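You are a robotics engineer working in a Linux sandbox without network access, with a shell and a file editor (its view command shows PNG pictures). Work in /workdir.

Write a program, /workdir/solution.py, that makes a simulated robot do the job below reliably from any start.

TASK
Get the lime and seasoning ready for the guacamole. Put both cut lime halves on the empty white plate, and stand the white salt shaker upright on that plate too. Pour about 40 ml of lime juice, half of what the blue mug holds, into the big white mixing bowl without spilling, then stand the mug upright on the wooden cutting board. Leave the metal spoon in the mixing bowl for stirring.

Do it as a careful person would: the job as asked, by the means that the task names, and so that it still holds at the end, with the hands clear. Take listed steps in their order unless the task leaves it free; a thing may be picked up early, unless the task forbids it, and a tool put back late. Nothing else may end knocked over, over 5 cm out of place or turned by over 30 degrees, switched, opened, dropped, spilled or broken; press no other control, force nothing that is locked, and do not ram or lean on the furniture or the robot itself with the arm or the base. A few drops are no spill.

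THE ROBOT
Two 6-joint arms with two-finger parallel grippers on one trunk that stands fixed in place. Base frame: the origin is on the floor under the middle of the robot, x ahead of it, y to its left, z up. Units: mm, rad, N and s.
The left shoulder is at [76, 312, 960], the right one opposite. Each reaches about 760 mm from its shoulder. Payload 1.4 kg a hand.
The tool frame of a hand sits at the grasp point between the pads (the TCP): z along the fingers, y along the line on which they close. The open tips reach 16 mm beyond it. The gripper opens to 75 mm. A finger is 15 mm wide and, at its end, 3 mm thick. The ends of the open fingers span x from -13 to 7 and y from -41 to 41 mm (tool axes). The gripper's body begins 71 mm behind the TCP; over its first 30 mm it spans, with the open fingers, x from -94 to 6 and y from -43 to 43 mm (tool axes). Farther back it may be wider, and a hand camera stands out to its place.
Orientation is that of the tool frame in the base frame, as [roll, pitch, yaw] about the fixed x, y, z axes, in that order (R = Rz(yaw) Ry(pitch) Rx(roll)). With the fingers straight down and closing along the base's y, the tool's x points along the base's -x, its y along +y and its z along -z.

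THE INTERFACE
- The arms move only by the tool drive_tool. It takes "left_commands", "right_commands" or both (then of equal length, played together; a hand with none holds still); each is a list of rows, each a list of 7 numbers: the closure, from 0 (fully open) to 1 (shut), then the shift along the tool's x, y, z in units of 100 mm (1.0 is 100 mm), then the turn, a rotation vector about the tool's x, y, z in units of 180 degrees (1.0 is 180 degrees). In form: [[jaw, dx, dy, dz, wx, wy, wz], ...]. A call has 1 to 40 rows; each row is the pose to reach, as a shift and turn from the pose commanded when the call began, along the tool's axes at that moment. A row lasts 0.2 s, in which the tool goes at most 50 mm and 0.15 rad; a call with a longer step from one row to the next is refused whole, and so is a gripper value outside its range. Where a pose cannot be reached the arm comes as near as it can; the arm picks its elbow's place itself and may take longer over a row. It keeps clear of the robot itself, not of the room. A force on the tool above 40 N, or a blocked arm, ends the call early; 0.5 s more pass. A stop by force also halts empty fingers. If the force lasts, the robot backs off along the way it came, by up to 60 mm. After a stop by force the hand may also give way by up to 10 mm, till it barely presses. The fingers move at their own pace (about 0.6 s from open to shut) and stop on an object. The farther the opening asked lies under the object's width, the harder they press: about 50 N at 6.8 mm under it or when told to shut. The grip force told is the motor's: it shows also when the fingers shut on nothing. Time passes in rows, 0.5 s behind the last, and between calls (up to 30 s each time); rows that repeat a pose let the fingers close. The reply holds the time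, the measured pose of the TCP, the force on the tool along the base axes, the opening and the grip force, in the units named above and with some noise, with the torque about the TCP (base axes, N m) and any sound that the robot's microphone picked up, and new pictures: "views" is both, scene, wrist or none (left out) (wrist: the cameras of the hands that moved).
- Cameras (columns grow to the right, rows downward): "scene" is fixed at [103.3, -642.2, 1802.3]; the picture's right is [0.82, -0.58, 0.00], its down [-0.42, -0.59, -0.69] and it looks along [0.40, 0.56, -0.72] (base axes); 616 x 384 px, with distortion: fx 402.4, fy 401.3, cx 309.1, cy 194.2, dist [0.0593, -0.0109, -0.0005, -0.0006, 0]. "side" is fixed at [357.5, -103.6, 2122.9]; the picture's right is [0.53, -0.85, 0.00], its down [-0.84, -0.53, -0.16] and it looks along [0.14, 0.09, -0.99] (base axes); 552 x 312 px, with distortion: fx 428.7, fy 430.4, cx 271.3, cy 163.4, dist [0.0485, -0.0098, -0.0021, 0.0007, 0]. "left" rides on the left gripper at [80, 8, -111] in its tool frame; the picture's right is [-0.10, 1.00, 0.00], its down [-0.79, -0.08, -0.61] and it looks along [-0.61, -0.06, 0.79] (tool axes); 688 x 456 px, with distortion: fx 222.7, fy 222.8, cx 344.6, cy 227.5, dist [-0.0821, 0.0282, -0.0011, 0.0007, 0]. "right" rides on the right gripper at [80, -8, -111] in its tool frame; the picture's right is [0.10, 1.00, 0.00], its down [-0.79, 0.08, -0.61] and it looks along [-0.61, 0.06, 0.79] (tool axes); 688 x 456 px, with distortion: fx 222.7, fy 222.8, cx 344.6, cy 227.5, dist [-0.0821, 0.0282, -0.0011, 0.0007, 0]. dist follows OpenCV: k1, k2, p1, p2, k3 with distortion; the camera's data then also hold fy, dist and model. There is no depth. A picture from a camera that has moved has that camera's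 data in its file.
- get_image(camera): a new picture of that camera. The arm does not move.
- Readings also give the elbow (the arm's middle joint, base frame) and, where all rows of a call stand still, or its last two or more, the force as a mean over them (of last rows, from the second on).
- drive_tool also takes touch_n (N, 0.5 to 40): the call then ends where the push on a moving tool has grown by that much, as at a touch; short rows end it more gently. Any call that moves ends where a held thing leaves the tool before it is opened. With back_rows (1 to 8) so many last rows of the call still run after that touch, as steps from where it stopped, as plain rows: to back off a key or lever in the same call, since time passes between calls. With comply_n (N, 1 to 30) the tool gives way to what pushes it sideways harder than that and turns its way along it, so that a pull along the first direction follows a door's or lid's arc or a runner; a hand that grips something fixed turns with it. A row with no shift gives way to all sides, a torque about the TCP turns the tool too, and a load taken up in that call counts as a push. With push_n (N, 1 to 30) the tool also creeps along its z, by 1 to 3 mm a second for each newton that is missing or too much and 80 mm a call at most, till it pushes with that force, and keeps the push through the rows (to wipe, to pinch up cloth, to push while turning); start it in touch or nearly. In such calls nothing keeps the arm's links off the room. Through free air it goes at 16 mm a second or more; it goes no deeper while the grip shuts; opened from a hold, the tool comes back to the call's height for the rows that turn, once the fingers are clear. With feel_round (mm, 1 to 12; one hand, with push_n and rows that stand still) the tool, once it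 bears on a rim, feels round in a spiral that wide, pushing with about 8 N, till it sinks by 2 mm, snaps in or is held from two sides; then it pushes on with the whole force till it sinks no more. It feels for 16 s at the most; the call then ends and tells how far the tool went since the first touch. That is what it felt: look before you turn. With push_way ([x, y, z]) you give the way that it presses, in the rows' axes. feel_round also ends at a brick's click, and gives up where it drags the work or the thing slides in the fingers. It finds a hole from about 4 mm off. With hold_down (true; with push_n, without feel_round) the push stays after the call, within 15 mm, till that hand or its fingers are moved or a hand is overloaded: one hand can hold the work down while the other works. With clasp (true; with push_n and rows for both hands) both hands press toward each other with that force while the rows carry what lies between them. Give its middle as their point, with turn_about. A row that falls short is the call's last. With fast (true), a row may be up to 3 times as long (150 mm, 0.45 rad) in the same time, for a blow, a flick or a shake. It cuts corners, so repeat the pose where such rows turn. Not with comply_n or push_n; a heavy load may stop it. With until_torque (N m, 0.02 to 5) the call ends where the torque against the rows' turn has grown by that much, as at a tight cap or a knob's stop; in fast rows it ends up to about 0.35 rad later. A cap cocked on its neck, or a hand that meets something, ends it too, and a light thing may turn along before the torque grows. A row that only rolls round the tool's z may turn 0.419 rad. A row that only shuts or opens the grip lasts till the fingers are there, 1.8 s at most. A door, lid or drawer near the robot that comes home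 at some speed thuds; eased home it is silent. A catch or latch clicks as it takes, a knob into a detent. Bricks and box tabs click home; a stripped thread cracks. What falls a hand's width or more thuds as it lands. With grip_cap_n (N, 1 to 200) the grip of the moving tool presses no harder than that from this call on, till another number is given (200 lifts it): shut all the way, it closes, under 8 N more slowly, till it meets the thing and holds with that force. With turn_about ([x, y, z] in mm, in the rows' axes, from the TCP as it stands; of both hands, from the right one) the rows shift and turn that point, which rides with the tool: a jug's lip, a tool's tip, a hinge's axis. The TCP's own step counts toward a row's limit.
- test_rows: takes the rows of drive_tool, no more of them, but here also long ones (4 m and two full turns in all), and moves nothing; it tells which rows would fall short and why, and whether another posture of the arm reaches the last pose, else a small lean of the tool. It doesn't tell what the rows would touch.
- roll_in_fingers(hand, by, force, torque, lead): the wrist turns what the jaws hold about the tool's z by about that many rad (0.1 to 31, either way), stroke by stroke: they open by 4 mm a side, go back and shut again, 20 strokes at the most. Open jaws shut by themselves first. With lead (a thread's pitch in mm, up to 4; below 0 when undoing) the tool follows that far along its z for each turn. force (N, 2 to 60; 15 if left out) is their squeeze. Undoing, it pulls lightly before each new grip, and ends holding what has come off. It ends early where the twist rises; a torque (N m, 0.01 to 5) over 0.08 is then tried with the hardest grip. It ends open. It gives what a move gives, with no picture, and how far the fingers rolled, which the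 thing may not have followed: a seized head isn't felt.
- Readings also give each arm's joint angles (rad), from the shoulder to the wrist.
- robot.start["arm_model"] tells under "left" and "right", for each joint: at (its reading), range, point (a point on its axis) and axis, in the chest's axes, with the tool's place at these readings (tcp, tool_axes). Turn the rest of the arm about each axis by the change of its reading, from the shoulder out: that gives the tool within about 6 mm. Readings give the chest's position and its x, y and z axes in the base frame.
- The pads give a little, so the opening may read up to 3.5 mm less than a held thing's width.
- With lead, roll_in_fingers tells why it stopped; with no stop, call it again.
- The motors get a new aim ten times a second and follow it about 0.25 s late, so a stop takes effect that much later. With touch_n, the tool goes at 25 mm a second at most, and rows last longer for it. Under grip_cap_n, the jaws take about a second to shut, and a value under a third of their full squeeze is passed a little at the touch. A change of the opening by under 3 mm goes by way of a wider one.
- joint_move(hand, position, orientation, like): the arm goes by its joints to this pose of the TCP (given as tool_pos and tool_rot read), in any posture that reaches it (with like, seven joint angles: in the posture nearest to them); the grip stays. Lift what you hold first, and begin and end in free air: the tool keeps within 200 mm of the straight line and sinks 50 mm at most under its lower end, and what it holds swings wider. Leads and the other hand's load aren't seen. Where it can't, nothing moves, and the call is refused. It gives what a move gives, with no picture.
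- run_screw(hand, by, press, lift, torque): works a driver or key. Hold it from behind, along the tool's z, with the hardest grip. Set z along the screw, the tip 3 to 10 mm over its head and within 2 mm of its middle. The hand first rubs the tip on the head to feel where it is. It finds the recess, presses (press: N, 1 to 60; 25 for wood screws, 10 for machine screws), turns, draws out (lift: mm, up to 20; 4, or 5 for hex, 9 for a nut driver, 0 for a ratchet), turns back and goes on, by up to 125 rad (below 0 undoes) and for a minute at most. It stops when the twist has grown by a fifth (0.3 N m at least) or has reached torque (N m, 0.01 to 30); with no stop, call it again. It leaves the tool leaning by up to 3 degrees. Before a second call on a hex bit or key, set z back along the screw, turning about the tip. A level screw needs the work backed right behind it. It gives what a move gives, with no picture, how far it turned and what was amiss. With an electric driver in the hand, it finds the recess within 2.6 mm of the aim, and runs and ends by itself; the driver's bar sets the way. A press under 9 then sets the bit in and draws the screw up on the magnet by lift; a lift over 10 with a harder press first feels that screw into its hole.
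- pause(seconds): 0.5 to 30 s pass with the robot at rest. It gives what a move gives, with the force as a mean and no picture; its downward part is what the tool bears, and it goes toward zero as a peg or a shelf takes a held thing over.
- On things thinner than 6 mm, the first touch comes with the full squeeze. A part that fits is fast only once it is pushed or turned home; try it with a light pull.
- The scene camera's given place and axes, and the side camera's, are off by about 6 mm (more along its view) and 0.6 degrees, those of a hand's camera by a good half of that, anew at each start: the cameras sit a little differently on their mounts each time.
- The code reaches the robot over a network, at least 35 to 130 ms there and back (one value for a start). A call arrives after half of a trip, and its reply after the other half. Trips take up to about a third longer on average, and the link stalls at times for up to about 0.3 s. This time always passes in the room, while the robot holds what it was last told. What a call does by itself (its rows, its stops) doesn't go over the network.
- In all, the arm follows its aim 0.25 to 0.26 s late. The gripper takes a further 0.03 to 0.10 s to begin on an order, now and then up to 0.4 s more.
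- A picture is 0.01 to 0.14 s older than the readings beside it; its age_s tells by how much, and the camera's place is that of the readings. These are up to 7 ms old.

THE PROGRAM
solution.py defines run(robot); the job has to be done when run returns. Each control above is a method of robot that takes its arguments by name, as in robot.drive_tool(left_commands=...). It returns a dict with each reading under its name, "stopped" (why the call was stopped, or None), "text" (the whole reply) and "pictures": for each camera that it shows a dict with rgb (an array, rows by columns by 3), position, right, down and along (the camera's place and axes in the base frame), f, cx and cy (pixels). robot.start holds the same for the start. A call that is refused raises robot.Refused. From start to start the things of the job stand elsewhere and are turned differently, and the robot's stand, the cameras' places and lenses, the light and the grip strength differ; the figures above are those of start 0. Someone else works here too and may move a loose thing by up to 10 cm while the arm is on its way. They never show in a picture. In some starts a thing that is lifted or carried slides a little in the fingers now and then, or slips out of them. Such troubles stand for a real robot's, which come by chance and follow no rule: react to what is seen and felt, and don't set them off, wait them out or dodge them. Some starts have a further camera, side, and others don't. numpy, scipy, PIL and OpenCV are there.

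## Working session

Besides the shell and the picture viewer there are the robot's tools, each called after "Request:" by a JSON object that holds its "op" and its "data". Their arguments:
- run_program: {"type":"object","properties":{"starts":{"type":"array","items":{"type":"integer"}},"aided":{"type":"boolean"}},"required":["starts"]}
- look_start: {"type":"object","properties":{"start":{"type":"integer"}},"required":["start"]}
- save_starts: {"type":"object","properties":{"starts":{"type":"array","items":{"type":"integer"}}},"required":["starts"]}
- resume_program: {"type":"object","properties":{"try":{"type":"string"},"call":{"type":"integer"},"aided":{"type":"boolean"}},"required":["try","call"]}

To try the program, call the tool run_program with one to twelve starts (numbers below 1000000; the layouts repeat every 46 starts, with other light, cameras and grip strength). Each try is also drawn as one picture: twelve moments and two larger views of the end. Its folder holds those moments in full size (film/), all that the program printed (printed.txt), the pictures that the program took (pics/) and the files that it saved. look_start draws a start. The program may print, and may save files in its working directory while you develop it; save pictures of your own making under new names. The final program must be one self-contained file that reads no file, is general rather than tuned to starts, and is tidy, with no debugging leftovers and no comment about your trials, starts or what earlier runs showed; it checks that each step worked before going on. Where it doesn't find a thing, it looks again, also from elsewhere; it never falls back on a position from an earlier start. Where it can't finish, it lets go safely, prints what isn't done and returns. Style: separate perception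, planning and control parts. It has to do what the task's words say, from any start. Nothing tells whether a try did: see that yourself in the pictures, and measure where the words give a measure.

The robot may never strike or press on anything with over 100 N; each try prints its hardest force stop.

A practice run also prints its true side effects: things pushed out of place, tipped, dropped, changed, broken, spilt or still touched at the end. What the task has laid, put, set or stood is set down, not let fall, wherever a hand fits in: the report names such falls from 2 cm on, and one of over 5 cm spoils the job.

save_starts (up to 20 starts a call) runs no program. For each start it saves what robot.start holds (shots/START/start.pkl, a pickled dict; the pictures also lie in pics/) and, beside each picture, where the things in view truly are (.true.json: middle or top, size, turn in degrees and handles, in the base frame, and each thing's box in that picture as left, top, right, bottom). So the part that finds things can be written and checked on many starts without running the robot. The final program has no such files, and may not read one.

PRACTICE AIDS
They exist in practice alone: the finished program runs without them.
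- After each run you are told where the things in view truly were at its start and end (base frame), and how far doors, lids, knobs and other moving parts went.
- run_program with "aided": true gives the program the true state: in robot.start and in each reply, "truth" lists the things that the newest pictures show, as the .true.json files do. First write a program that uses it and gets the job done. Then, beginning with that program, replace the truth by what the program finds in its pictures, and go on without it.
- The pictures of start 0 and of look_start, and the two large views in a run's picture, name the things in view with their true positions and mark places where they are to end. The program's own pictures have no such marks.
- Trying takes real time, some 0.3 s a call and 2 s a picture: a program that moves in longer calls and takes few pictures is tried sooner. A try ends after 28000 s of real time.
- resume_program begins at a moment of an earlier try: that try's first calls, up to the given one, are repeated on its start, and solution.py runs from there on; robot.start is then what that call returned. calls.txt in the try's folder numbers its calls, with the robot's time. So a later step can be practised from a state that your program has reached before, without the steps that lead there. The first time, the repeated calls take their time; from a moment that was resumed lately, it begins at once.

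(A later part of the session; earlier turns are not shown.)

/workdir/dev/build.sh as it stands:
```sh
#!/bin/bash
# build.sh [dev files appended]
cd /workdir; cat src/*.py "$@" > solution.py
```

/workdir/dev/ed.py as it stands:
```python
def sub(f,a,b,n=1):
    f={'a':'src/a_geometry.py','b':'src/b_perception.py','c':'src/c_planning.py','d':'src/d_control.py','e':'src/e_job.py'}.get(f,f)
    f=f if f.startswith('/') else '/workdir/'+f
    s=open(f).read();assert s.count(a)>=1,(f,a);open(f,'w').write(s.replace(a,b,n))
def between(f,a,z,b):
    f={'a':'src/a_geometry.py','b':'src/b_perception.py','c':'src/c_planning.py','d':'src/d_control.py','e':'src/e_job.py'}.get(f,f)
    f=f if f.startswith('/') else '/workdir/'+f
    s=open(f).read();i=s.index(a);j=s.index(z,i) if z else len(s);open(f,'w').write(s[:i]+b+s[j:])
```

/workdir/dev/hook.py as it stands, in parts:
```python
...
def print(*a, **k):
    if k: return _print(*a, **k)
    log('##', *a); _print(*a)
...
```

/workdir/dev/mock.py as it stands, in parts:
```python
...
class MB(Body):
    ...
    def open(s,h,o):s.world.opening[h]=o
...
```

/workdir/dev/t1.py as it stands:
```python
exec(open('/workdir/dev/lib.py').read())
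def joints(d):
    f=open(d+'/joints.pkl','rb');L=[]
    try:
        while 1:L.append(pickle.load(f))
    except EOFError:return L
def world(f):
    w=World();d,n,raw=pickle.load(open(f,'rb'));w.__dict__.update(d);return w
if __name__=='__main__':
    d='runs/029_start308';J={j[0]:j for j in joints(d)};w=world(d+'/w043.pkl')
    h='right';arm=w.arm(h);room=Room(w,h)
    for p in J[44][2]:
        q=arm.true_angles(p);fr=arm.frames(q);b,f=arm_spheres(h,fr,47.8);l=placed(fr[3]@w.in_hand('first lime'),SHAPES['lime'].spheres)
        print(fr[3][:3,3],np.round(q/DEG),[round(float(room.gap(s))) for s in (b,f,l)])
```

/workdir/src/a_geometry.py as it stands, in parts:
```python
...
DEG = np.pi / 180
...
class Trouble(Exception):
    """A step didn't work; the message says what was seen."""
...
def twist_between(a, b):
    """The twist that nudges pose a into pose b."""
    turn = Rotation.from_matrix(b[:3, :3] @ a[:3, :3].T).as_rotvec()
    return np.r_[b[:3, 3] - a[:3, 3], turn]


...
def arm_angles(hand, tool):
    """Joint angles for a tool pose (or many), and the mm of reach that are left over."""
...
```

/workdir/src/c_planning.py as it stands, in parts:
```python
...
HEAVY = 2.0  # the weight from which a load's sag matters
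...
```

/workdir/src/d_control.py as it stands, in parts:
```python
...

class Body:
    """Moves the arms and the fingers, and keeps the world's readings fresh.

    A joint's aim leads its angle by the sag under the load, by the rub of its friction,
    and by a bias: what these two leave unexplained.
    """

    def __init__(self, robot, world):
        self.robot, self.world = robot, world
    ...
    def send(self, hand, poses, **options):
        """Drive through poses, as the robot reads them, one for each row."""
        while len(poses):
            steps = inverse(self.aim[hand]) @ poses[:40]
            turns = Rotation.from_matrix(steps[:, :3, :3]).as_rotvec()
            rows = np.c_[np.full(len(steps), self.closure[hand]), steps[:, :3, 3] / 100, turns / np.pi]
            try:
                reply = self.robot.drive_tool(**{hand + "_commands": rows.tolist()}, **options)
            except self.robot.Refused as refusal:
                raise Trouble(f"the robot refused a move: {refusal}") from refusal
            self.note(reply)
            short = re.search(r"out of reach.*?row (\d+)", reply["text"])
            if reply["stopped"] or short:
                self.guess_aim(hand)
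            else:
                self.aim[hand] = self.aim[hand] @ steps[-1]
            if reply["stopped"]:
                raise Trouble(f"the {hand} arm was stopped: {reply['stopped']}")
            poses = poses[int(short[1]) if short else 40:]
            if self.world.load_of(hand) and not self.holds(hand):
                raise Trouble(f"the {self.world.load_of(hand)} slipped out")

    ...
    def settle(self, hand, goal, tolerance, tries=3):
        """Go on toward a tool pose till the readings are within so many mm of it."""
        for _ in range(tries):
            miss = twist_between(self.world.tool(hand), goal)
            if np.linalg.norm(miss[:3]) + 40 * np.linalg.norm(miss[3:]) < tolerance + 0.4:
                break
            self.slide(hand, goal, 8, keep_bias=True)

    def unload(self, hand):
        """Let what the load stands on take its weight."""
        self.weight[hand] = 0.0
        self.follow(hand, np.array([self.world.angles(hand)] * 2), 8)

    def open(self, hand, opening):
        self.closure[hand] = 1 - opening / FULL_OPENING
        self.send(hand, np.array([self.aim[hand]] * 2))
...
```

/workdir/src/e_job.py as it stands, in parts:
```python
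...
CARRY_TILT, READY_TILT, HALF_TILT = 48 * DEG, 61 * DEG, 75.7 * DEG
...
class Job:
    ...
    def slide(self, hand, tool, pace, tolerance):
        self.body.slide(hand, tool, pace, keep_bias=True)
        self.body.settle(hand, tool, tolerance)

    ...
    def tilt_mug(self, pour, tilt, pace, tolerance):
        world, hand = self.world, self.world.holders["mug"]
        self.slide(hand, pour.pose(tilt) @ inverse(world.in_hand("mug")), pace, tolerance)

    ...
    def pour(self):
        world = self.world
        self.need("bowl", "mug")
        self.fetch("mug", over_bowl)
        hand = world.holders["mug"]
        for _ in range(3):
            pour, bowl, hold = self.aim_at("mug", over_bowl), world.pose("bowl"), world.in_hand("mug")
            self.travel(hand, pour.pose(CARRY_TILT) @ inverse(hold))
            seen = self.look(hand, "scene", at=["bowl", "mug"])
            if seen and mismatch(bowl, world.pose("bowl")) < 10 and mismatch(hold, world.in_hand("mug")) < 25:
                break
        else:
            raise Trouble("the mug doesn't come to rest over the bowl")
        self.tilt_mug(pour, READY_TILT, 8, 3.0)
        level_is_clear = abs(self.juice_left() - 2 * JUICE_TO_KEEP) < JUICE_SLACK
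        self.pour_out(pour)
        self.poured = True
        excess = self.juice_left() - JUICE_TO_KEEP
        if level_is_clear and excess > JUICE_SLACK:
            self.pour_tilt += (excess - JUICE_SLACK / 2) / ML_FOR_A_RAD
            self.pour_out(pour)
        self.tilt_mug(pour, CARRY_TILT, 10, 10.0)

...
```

```bash
cd /workdir; cat > dev/t8.py <<'E'
exec(open('/workdir/dev/t1.py').read().split("if __name__")[0])
out=[]
for d in sorted(glob.glob('/workdir/runs/02[7-9]*')+glob.glob('/workdir/runs/03[07]*')+glob.glob('/workdir/runs/040*')):
    try:J=list(joints(d))
    except Exception:continue
    for c,h,poses,read,q,load,F in J:
        if load=='mug' and len(poses)>3:
            a=twist_between(read,poses[-2]);dq=(arm_angles(h,poses[-2])[0]-arm_angles(h,read)[0])/DEG
            out.append((np.linalg.norm(a[:3]),np.linalg.norm(a[3:])/DEG,d[-12:],c,len(poses),dq,np.linalg.norm(twist_between(poses[0],poses[-2])[:3])))
out.sort(key=lambda o:-o[0]);print(len(out))
for o in out[:14]:print(f'{o[0]:.0f} {o[1]:.1f}',*o[2:-1],f'{o[-1]:.0f}')
out.sort(key=lambda o:-o[1])
for o in out[:6]:print(f'{o[0]:.0f} {o[1]:.1f}',*o[2:-1],f'{o[-1]:.0f}')
E
export OMP_NUM_THREADS=1 OPENBLAS_NUM_THREADS=1; python dev/t8.py; grep -h -B3 "!!.*was blocked" runs/014*/log.txt | grep -E "call|!!" | cut -c1-130 | head
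```

```text
414
81 11.7 029_start279 91 10 [ 0.1 -3.2 -2.5 -6.   0.   0.4] 38
80 11.4 030_start289 114 8 [-0.1 -3.2 -2.1 -5.9 -0.2  0.8] 23
80 11.8 029_start279 90 31 [ 0.1 -3.6 -1.4 -6.8  0.1  0.8] 204
77 11.8 030_start289 115 7 [-0.2 -3.2 -1.  -7.5 -0.3  0.7] 16
76 11.1 030_start282 112 8 [-0.2 -3.1 -1.9 -6.2 -0.4  0.6] 24
75 10.5 029_start276 129 8 [-0.1 -3.3 -2.7 -4.6  0.8 -0.5] 25
75 11.4 030_start282 111 15 [-0.1 -3.2 -0.8 -7.4 -0.4  0.9] 13
75 11.3 037_start309 150 9 [-0.  -2.9 -1.8 -6.6 -0.3  0.6] 31
74 10.1 028_start250 32 8 [ 0.1 -3.1 -2.6 -4.5  0.4 -0.4] 24
74 11.2 030_start289 113 15 [-0.1 -3.  -1.2 -6.9 -0.   0.8] 12
73 10.7 040_start326 232 8 [-0.1 -2.9 -2.4 -5.3  0.5  0.3] 23
73 11.2 029_start279 94 15 [-0.3 -3.1 -0.9 -7.2 -0.6  0.7] 11
73 11.1 030_start289 119 35 [-0.2 -2.9 -1.2 -6.9 -0.4  0.9] 13
72 10.4 030_start354 146 8 [ 0.1 -3.2 -1.7 -5.7 -0.1  1. ] 25
80 11.8 029_start279 90 31 [ 0.1 -3.6 -1.4 -6.8  0.1  0.8] 204
77 11.8 030_start289 115 7 [-0.2 -3.2 -1.  -7.5 -0.3  0.7] 16
81 11.7 029_start279 91 10 [ 0.1 -3.2 -2.5 -6.   0.   0.4] 38
75 11.4 030_start282 111 15 [-0.1 -3.2 -0.8 -7.4 -0.4  0.9] 13
80 11.4 030_start289 114 8 [-0.1 -3.2 -2.1 -5.9 -0.2  0.8] 23
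72 11.4 037_start309 149 15 [-0.3 -2.8 -1.3 -7.3 -0.7  0.6] 15
    !! stopped in row 13 (left hand): the arm was blocked; the commanded pose is now the measured one stops so far: 1 | stopped in
    !! stopped in row 26 (left hand): the arm was blocked; the commanded pose is now the measured one stops so far: 2 | stopped in
    !! stopped in row 7 (left hand): the arm was blocked; the commanded pose is now the measured one stops so far: 3 | stopped in 
    !! stopped in row 8 (left hand): the arm was blocked; the commanded pose is now the measured one stops so far: 4 | stopped in 
    !! stopped in row 8 (left hand): the arm was blocked; the commanded pose is now the measured one stops so far: 5 | stopped in 
    call 177 t=310.6 l rows 21 at [ 628.8  321.3 1096.3] p66 lead [ 2.   1.2 61.9] F [6.4, -1.2, -1.6] w 12.6 g 51.3 
    !! stopped in row 5 (left hand): the arm was blocked; the commanded pose is now the measured one stops so far: 1 | stopped in 
    !! stopped in row 22 (left hand): the arm was blocked; the commanded pose is now the measured one stops so far: 2 | stopped in
    !! stopped in row 22 (left hand): the arm was blocked; the commanded pose is now the measured one stops so far: 3 | stopped in
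    !! stopped in row 22 (left hand): the arm was blocked; the commanded pose is now the measured one stops so far: 4 | stopped in
```

```bash
cd /workdir; sed -n 412,424p runs/040_start326/log.txt | cut -c1-150; cd dev; python - <<'E'
from ed import *
sub('d','''class Body:''','''class Blocked(Trouble):
    """The robot has ended a call because the arm didn't follow its aim."""


class Body:''')
sub('d','''                raise Trouble(f"the {hand} arm was stopped: {reply['stopped']}")
''','''                trouble = Blocked if "blocked" in reply["stopped"] else Trouble
                raise trouble(f"the {hand} arm was stopped: {reply['stopped']}")
''')
sub('d','''        """Go on toward a tool pose till the readings are within so many mm of it."""
''','''        """Go on toward a tool pose till the readings are within so many mm of it.

        A short step with a heavy load may end as blocked; the hand then sinks, and is brought back once.
        """
''')
sub('d','''                break
            self.slide(hand, goal, 8, keep_bias=True)
''','''                break
            try:
                self.slide(hand, goal, 8, keep_bias=True)
            except Blocked:
                if self.weight[hand] < HEAVY:
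                    raise
                self.slide(hand, goal, 8)
                break
''')
sub('e','self.tilt_mug(pour, READY_TILT, 8, 3.0)','self.tilt_mug(pour, READY_TILT, 8, 5.0)')
E
cd ..; awk 'length>120' src/*.py; cat src/b*.py | sed -n 1,330p
```

```text
POUR cpu 124
SET_DOWN mug cpu 124
    call 236 t=452.2 l rows 7 at [ 688.9  225.2 1121.2] p65 lead [ 4.5  1.1 42.8] F [-10.4, 1.6, -9.0] w 12.4 g 50.0 
    call 237 t=457.2 l rows 22 at [ 498.9   56.4 1193.5] p60 lead [ 5.2 -2.4 32.6] F [0.5, 0.7, -4.4] w 12.4 g 50.2 
    call 238 t=460.2 l rows 12 at [ 501.7   55.9 1039.6] p51 lead [ 8.7 -1.4 34. ] F [2.8, -2.7, 0.0] w 12.4 g 49.9 
    call 239 t=462.4 l rows 8 at [ 498.5   57.5 1049.8] p51 lead [10.5 -1.9 33.7] F [3.8, -2.9, 0.5] w 12.4 g 49.8 
   settled [ 2.2 -0.8 -0.5]
  see 240 left dtool [-1.5 -0.9 -1.1] [ 0.   0.2 -0.2] boa:0.35/1.00 bow:0.96/0.88 mug:0.38/0.95 pla:0.81/1.00 fir:0.30/1.00 sec:0.73/1.00 sal:0.67/0.
    held mug foot [552.7  49.4 998.4] tilt 1.0 moved [-0.8  0.6 -0.7] [0.4 2.  0. ]
  see 241 scene dtool [0. 0. 0.] [0. 0. 0.] boa:0.77/0.96 bow:1.00/1.00 mug:0.44/1.00 pla:0.60/1.00 sec:0.69/0.73 spo:1.00/0.96
    held mug foot [552.9  49.5 998.2] tilt 1.1 moved [-0.9  0.6 -0.4] [0.6 2.1 0.2]
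    call 242 t=466.6 l rows 8 at [ 512.6   55.6 1006. ] p53 lead [10.9 -1.8 33.3] F [-2.7, 1.4, -3.6] w 12.4 g 50.3 
   settled [-2.  -1.1 -1.9]


# ======================================================================================
# PERCEPTION: outlines of the shapes are matched to colour edges; one Kalman filter holds
# the things' poses together with the errors of the arms and of the cameras
# ======================================================================================

# Weights of log red, green and blue, and the values that count as "not" and "quite" that colour.
COLOURS = {"wood": ((1, -1, 0), 0.1, 0.45), "white": ((-1, 0, 1), -0.75, -0.15), "blue": ((-1, 0, 1), -0.7, 0.3),
           "green": ((-2, 3, -1), 0.1, 0.8), "metal": ((-1, 1, 0), -0.5, -0.05), "dark": ((-2, -0.5, 1.5), -7, -3)}
UNPAINTED = len(COLOURS)
ARM_SPREAD = np.r_[np.array([0.5, 0.8, 0.8, 4, 2, 1.5]) * DEG, 10, 6, 6, np.array([0.4, 0.6, 0.3]) * DEG]
PLAY_SPREAD = np.r_[1.2, 1.2, 1.2, np.full(3, 0.3 * DEG)]
MOUNT_SPREAD = np.r_[2.3, 2.3, 4.5, np.full(3, 0.3 * DEG)]
FIXED_SPREAD = np.r_[6, 6, 12, np.full(3, 0.6 * DEG)]
SLIP_SPREAD = np.r_[2.5, 1.5, 2.5, np.array([2, 5, 2]) * DEG]
COMPASS = np.arange(-180, 180, 4) * DEG
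TRUSTED_FIT = 0.35  # the share of an outline's points that have to lie on edges
SURE = 0.04  # the least sureness at which pictures confirm a thing
# The evidence needed to call a thing found; 1 is a whole, clear outline in one picture.
FOUND = {"board": 0.2, "bowl": 0.3, "plate": 0.2, "mug": 0.3, "salt": 0.35, "lime": 0.4, "spoon": 0.3}


def sample(image, pixels):
    """The image's values at pixels [rows, columns, 2]."""
    pixels = np.float32(pixels)
    parts = [cv2.remap(image, pixels[i:i + 30000], None, cv2.INTER_LINEAR, borderMode=cv2.BORDER_REPLICATE)
             for i in range(0, len(pixels), 30000)]
    return np.concatenate(parts)


def grid(middle, half, step):
    xs, ys = (np.arange(m - h, m + h + 1, step) for m, h in zip(middle, half))
    return np.stack(np.meshgrid(xs, ys, [0.0]), -1).reshape(-1, 3)


def camera_pose(picture):
    left, _, right = np.linalg.svd(np.c_[picture["right"], picture["down"], picture["along"]])
    pose = shift(picture["position"])
    pose[:3, :3] = left @ right
    return pose


class View:
    """One picture: its lens, its colour maps, and what is known to stand in front of what."""

    def __init__(self, name, picture):
        self.name = name
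        self.given = camera_pose(picture)
        self.pose = self.given
        self.focal = np.array([picture["f"], picture.get("fy", picture["f"])])
        self.centre = np.array([picture["cx"], picture["cy"]])
        self.distortion = np.array(picture.get("dist", np.zeros(5)), float)
        self.rgb = cv2.GaussianBlur(np.float32(picture["rgb"]), (0, 0), 0.7)
        self.size = np.array(self.rgb.shape[1::-1])
        logs = np.log(self.rgb + 6)
        self.maps = {colour: np.clip((logs @ np.float32(weights) - low) / (high - low), 0, 1)
                     for colour, (weights, low, high) in COLOURS.items()}
        self.depth = self.paint = None

    @property
    def eye(self):
        return self.pose[:3, 3]

    def project(self, points):
        """Pixels of points; those beside or behind the camera fall outside the picture."""
        local = (points - self.eye) @ self.pose[:3, :3]
        ahead = np.maximum(local[..., 2], np.hypot(local[..., 0], local[..., 1]) / 2.4 + 1e-9)
        x, y = local[..., 0] / ahead, local[..., 1] / ahead
        k1, k2, p1, p2, k3 = self.distortion
        r = x * x + y * y
        gain = 1 + r * (k1 + r * (k2 + r * k3))
        bent = [x * gain + 2 * p1 * x * y + p2 * (r + 2 * x * x), y * gain + p1 * (r + 2 * y * y) + 2 * p2 * x * y]
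        return np.stack(bent, -1) * self.focal + self.centre

    def rays(self, pixels):
        """The directions in which the camera sees these pixels."""
        lens = np.array([[self.focal[0], 0, self.centre[0]], [0, self.focal[1], self.centre[1]], [0, 0, 1]])
        flat = cv2.undistortPoints(np.float64(pixels)[:, None], lens, self.distortion)[:, 0]
        return np.c_[flat, np.ones(len(flat))] @ self.pose[:3, :3].T

    def trace(self, points, normals):
        """Pixels of points, and the pixels that they move for each mm along their normals."""
        pixels = self.project(points)
        return pixels, (self.project(points + 0.1 * normals) - pixels) * 10

    def outline(self, solid, pose, gap):
        """The outline of a solid at a pose, in the base frame, with points gap pixels apart."""
        points, normals = solid.outline(carry(inverse(pose), [self.eye])[0], gap / self.focal[0])
        return carry(pose, points), normals @ pose[:3, :3].T

    def cover(self, solids, spheres):
        """Draw (solid, pose, colour) and the arms' spheres into a depth picture."""
        drawn = [(np.linalg.norm(carry(pose, [solid.middle]) - self.eye) * (colour != "dark") + 1e4 * flat,
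                  self.project(self.outline(solid, pose, 5)[0]), list(COLOURS).index(colour))
                 for solid, pose, colour, flat in solids]
        for centre, radius in ((sphere[:3], sphere[3]) for sphere in spheres):
            distance = np.linalg.norm(centre - self.eye)
            across = unit(np.cross(centre - self.eye, [0.3, 0.5, 0.8]))
            rim = ring(radius + 6, 0, 0, 10)[:, :2] @ [across, np.cross(unit(centre - self.eye), across)]
            if (centre - self.eye) @ self.pose[:3, 2] > 0:
                drawn.append((distance, self.project(centre + rim), list(COLOURS).index("dark")))
        self.depth = np.full(self.rgb.shape[:2], 1e5, np.float32)
        self.paint = np.full(self.rgb.shape[:2], UNPAINTED, np.uint8)
        for distance, polygon, paint in sorted(drawn, key=lambda item: -item[0]):
            if len(polygon) > 2:
                polygon = [np.rint(polygon).astype(np.int32)]
                cv2.fillPoly(self.depth, polygon, float(distance))
                cv2.fillPoly(self.paint, polygon, paint)
        self.depth = cv2.erode(self.depth, np.ones((5, 5), np.uint8))

    def cells(self, pixels):
        index = np.clip(np.rint(pixels), 0, self.size - 1).astype(int)
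        return index[..., 1], index[..., 0]

    def shows(self, pixels, distance):
        """Whether these pixels are in the picture with nothing known nearer than the distance."""
        inside = np.all((pixels > 4) & (pixels < self.size - 5), -1)
        return inside & (self.depth[self.cells(pixels)] > distance - 1)

    def shows_edge(self, pixels, steps, distance, colour):
        """As shows, and with another colour behind the edge."""
        behind = self.paint[self.cells(pixels + 3 * unit(steps))]
        other = behind == UNPAINTED if colour == "metal" else behind != list(COLOURS).index(colour)
        return self.shows(pixels, distance) & other

    def contrast(self, colour, pixels, steps, inward, outward):
        """How much more of the colour lies so many mm inside these edge points than outside."""
        scale = np.maximum(np.linalg.norm(steps, axis=-1, keepdims=True), 1e-6)
        inner = sample(self.maps[colour], pixels - steps * np.maximum(inward, 1.0 / scale))
        outer = sample(self.maps[colour], pixels + steps * np.maximum(outward, 2.0 / scale))
        return np.clip(inner - outer, -0.2, 0.4)

    def find_edges(self, colour, pixels, ways, windows):
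        """Pixels along each way to the edge where the colour ends, and the size of that step."""
        far = int(np.ceil(windows.max()))
        offsets = np.arange(-far, far + 1.0)
        line = sample(self.maps[colour], pixels[:, None] + np.arange(-far - 3, far + 4.0)[:, None] * ways[:, None])
        steps = cv2.filter2D(line, -1, np.float32([[1, 1, 1, 0, -1, -1, -1]]) / 3)[:, 3:-3]
        merit = np.minimum(steps, 0.5 + 0.1 * steps) * np.exp(-0.5 * (offsets / windows[:, None]) ** 2)
        best = np.where(np.abs(offsets) <= windows[:, None], merit, -1).argmax(1)
        fine = np.arange(-2.5, 2.6, 0.5)
        line = sample(self.rgb, pixels[:, None] + (offsets[best, None] + fine)[..., None] * ways[:, None])
        slope = np.linalg.norm(line[:, 2:] - line[:, :-2], axis=2)
        slope = np.maximum(slope - 0.7 * slope.max(1, keepdims=True), 0) + 1e-9
        return offsets[best] + slope @ fine[1:-1] / slope.sum(1), steps[np.arange(len(best)), best]


@dataclass
class Marks:
    """Outline points of one thing in one picture."""
    name: str
    colour: str
    points: np.ndarray
    normals: np.ndarray
    share: float  # the part of the whole outline that they are
    motion: np.ndarray  # how each moves, relative to the camera, with the filter's state


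def motion_of(points, pose, slope):
    """How points of a body move with the state, given how its pose does."""
    return slope[None, :3] + np.cross(slope[3:].T[None], (points - pose[:3, 3])[:, None]).swapaxes(1, 2)


class World:
    """What is known about the things, the arms and the cameras."""

    def __init__(self):
        self.slots, self.mean, self.cov = {}, np.zeros(0), np.zeros((0, 0))
        self.anchors, self.holders = {}, {}
        self.read, self.opening, self.mounts = {}, {}, {}
        self.scene_eye = None
        self.leaning_spoon = []  # its spheres, once it has been let go in the bowl
        self.handle_votes = np.zeros(len(COMPASS))
        self.random = np.random.default_rng(0)
        for hand in HANDS:
            self.reset(hand + " arm", ARM_SPREAD)
            self.reset(hand + " play", PLAY_SPREAD)
            self.reset(hand, MOUNT_SPREAD)
        for camera in ("scene", "side"):
            self.reset(camera, FIXED_SPREAD)

    # ---- the state

    def reset(self, name, spread):
        if name not in self.slots:
            self.slots[name] = np.arange(len(spread)) + len(self.mean)
            self.mean, self.cov = np.pad(self.mean, (0, len(spread))), np.pad(self.cov, (0, len(spread)))
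        slot = self.slots[name]
        self.mean[slot] = self.cov[slot] = self.cov[:, slot] = 0
        self.loosen(name, spread)

    def loosen(self, name, spread):
        slot = self.slots[name]
        self.cov[slot, slot] += np.square(spread)

    def note_arm(self, hand, pose, opening):
        """New readings; the play of the joints is forgotten with the way gone."""
        if hand in self.read:
            moved = twist_between(self.read[hand], pose)
            kept = np.exp(-(np.linalg.norm(moved[:3]) + 200 * np.linalg.norm(moved[3:])) / 300)
            slot = self.slots[hand + " play"]
            self.mean[slot] *= kept
            self.cov[slot] *= kept
            self.cov[:, slot] *= kept
            self.loosen(hand + " play", PLAY_SPREAD * np.sqrt(1 - kept**2))
        self.read[hand], self.opening[hand] = pose, opening

    def put(self, name, pose, spread):
        """The thing rests about here."""
        turn = 0.0 if shape_of(name).round else min(spread, 8.0) * DEG
        self.anchors[name], self.holders[name] = shift(pose[:3, 3]) @ spin(2, bearing(pose[:3, 0])), None
        self.reset(name, [spread, spread, 0.3, 0, 0, turn])
        if name == "mug":
            self.handle_votes = 0.1 * np.cos(COMPASS - bearing(pose[:3, 0]))

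    def put_in_hand(self, name, hand, pose_in_hand):
        self.anchors[name], self.holders[name] = pose_in_hand, hand
        self.reset(name, SLIP_SPREAD)

    def unsettle(self, name):
        """Allow for a thing having been nudged, or having slid in the fingers."""
        turn = 0.0 if shape_of(name).round or name == "board" else 2 * DEG
        self.loosen(name, SLIP_SPREAD if self.holders[name] else [3, 3, 0, 0, 0, turn])

    def forget(self, name):
        self.anchors.pop(name, None)
        self.holders.pop(name, None)

    def load_of(self, hand):
        return next((name for name, holder in self.holders.items() if holder == hand), None)

    # ---- poses that follow from the state

    def arm(self, hand, state=None):
        state = self.mean if state is None else state
        return Arm(hand, state[self.slots[hand + " arm"]], state[self.slots[hand + " play"]])

    def tool(self, hand, state=None):
        return self.arm(hand, state).true_pose(self.read[hand])

    def angles(self, hand):
        return self.arm(hand).true_angles(self.read[hand])

    def spheres(self, hand):
        return np.vstack(arm_spheres(hand, self.arm(hand).frames(self.angles(hand)), self.opening[hand]))

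    def in_hand(self, name, state=None):
        return nudged(self.anchors[name], (self.mean if state is None else state)[self.slots[name]])

    def pose(self, name, state=None):
        hand = self.holders[name]
        return self.tool(hand, state) @ self.in_hand(name, state) if hand else self.in_hand(name, state)

    def place(self, name):
        return self.pose(name)[:3, 3]

    def camera(self, view, state=None):
        error = nudged(np.eye(4), (self.mean if state is None else state)[self.slots[view.name]])
        if view.name in HANDS:
            return self.tool(view.name, state) @ self.mounts[view.name] @ error
        return view.given @ error

    def slope(self, pose_of, slots, hand):
        """The twist of a pose for each unit of the state."""
        slope, here = np.zeros((6, len(self.mean))), pose_of(self.mean)
        slots = slots + ([hand + " arm", hand + " play"] if hand in HANDS else [])
        for i in np.concatenate([self.slots[name] for name in slots]):
            state = self.mean.copy()
            state[i] += 1e-4
            slope[:, i] = twist_between(here, pose_of(state)) / 1e-4
        return slope

    def on_board(self, places, inset=0.0):
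        local = carry(inverse(self.pose("board")), np.reshape(places, (-1, 3)))
        return np.all(np.abs(local[:, :2]) < BOARD_HALF - inset, 1).reshape(np.shape(places)[:-1])

    def grounded(self, places, thing):
        """These places at the height of whatever would carry the thing there."""
        places = np.array(places, float)
        places[..., 2] = np.where(self.on_board(places), BOARD_TOP, COUNTER_TOP)
        for name in ("plate", "bowl"):
            if name in self.anchors and name != thing:
                inside = np.linalg.norm((places - self.place(name))[..., :2], axis=-1) < 90
                places[..., 2] = np.where(inside, self.place(name)[2] + PLATE_FLOOR, places[..., 2])
        return places

    # ---- pictures

    def prepare(self, view, without=None):
        """Set the picture's camera pose and what hides what in it, without one thing or solid."""
        view.pose = self.camera(view)
        solids = [(solid, self.pose(name), shape_of(name).colour, name == "plate")
                  for name in self.anchors if name not in ("board", without)
                  for solid in shape_of(name).solids if solid is not without]
        spheres = []
        for hand in HANDS:
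            tool = self.tool(hand)
            solids += [(solid, tool, "dark", False) for solid in PALM_SOLIDS if hand == view.name]
            solids += [(solid, tool @ shift([0, side * self.opening[hand] / 2, 0]), "dark", False)
                       for side, solid in FINGER_SOLIDS.items() if hand == view.name]
            if hand != view.name:
                spheres += list(self.spheres(hand))
        view.cover(solids, spheres)

    def stands_out(self, view, colour, points):
        """Whether these points have a background against which their colour shows: metal needs the wood."""
        if colour != "metal":
            return True
        rays = points - view.eye
        return self.on_board(view.eye + rays * (BOARD_TOP - view.eye[2]) / np.minimum(rays[..., 2:], -1e-6), 6)

    def thing_marks(self, view, slopes):
        marks = []
        for name in self.anchors:
            shape, pose = shape_of(name), self.pose(name)
            parts, count = [], 1e-9
            for solid in shape.solids:
                points, normals = view.outline(solid, pose, 8 if name == "board" else 3)
                distance = np.linalg.norm(carry(pose, [solid.middle]) - view.eye)
                distance += {"board": 2e4, "plate": 1e4}.get(name, 0)
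                keep = view.shows_edge(*view.trace(points, normals), distance, shape.colour)
                parts.append(np.c_[points, normals][keep & self.stands_out(view, shape.colour, points)])
                count += len(points)
            parts = np.vstack(parts)
            if len(parts) >= 5:
                points, normals = np.hsplit(parts[::1 + len(parts) // 100], 2)
                motion = motion_of(points, pose, slopes[name]) - motion_of(points, view.pose, slopes["camera"])
                marks.append(Marks(name, shape.colour, points, normals, len(parts) / count, motion))
        return marks
```

```bash
cd /workdir; dev/build.sh dev/hook.py;  python -c "import solution"; rm -f log.txt joints.pkl
```

```text
(no output)
```

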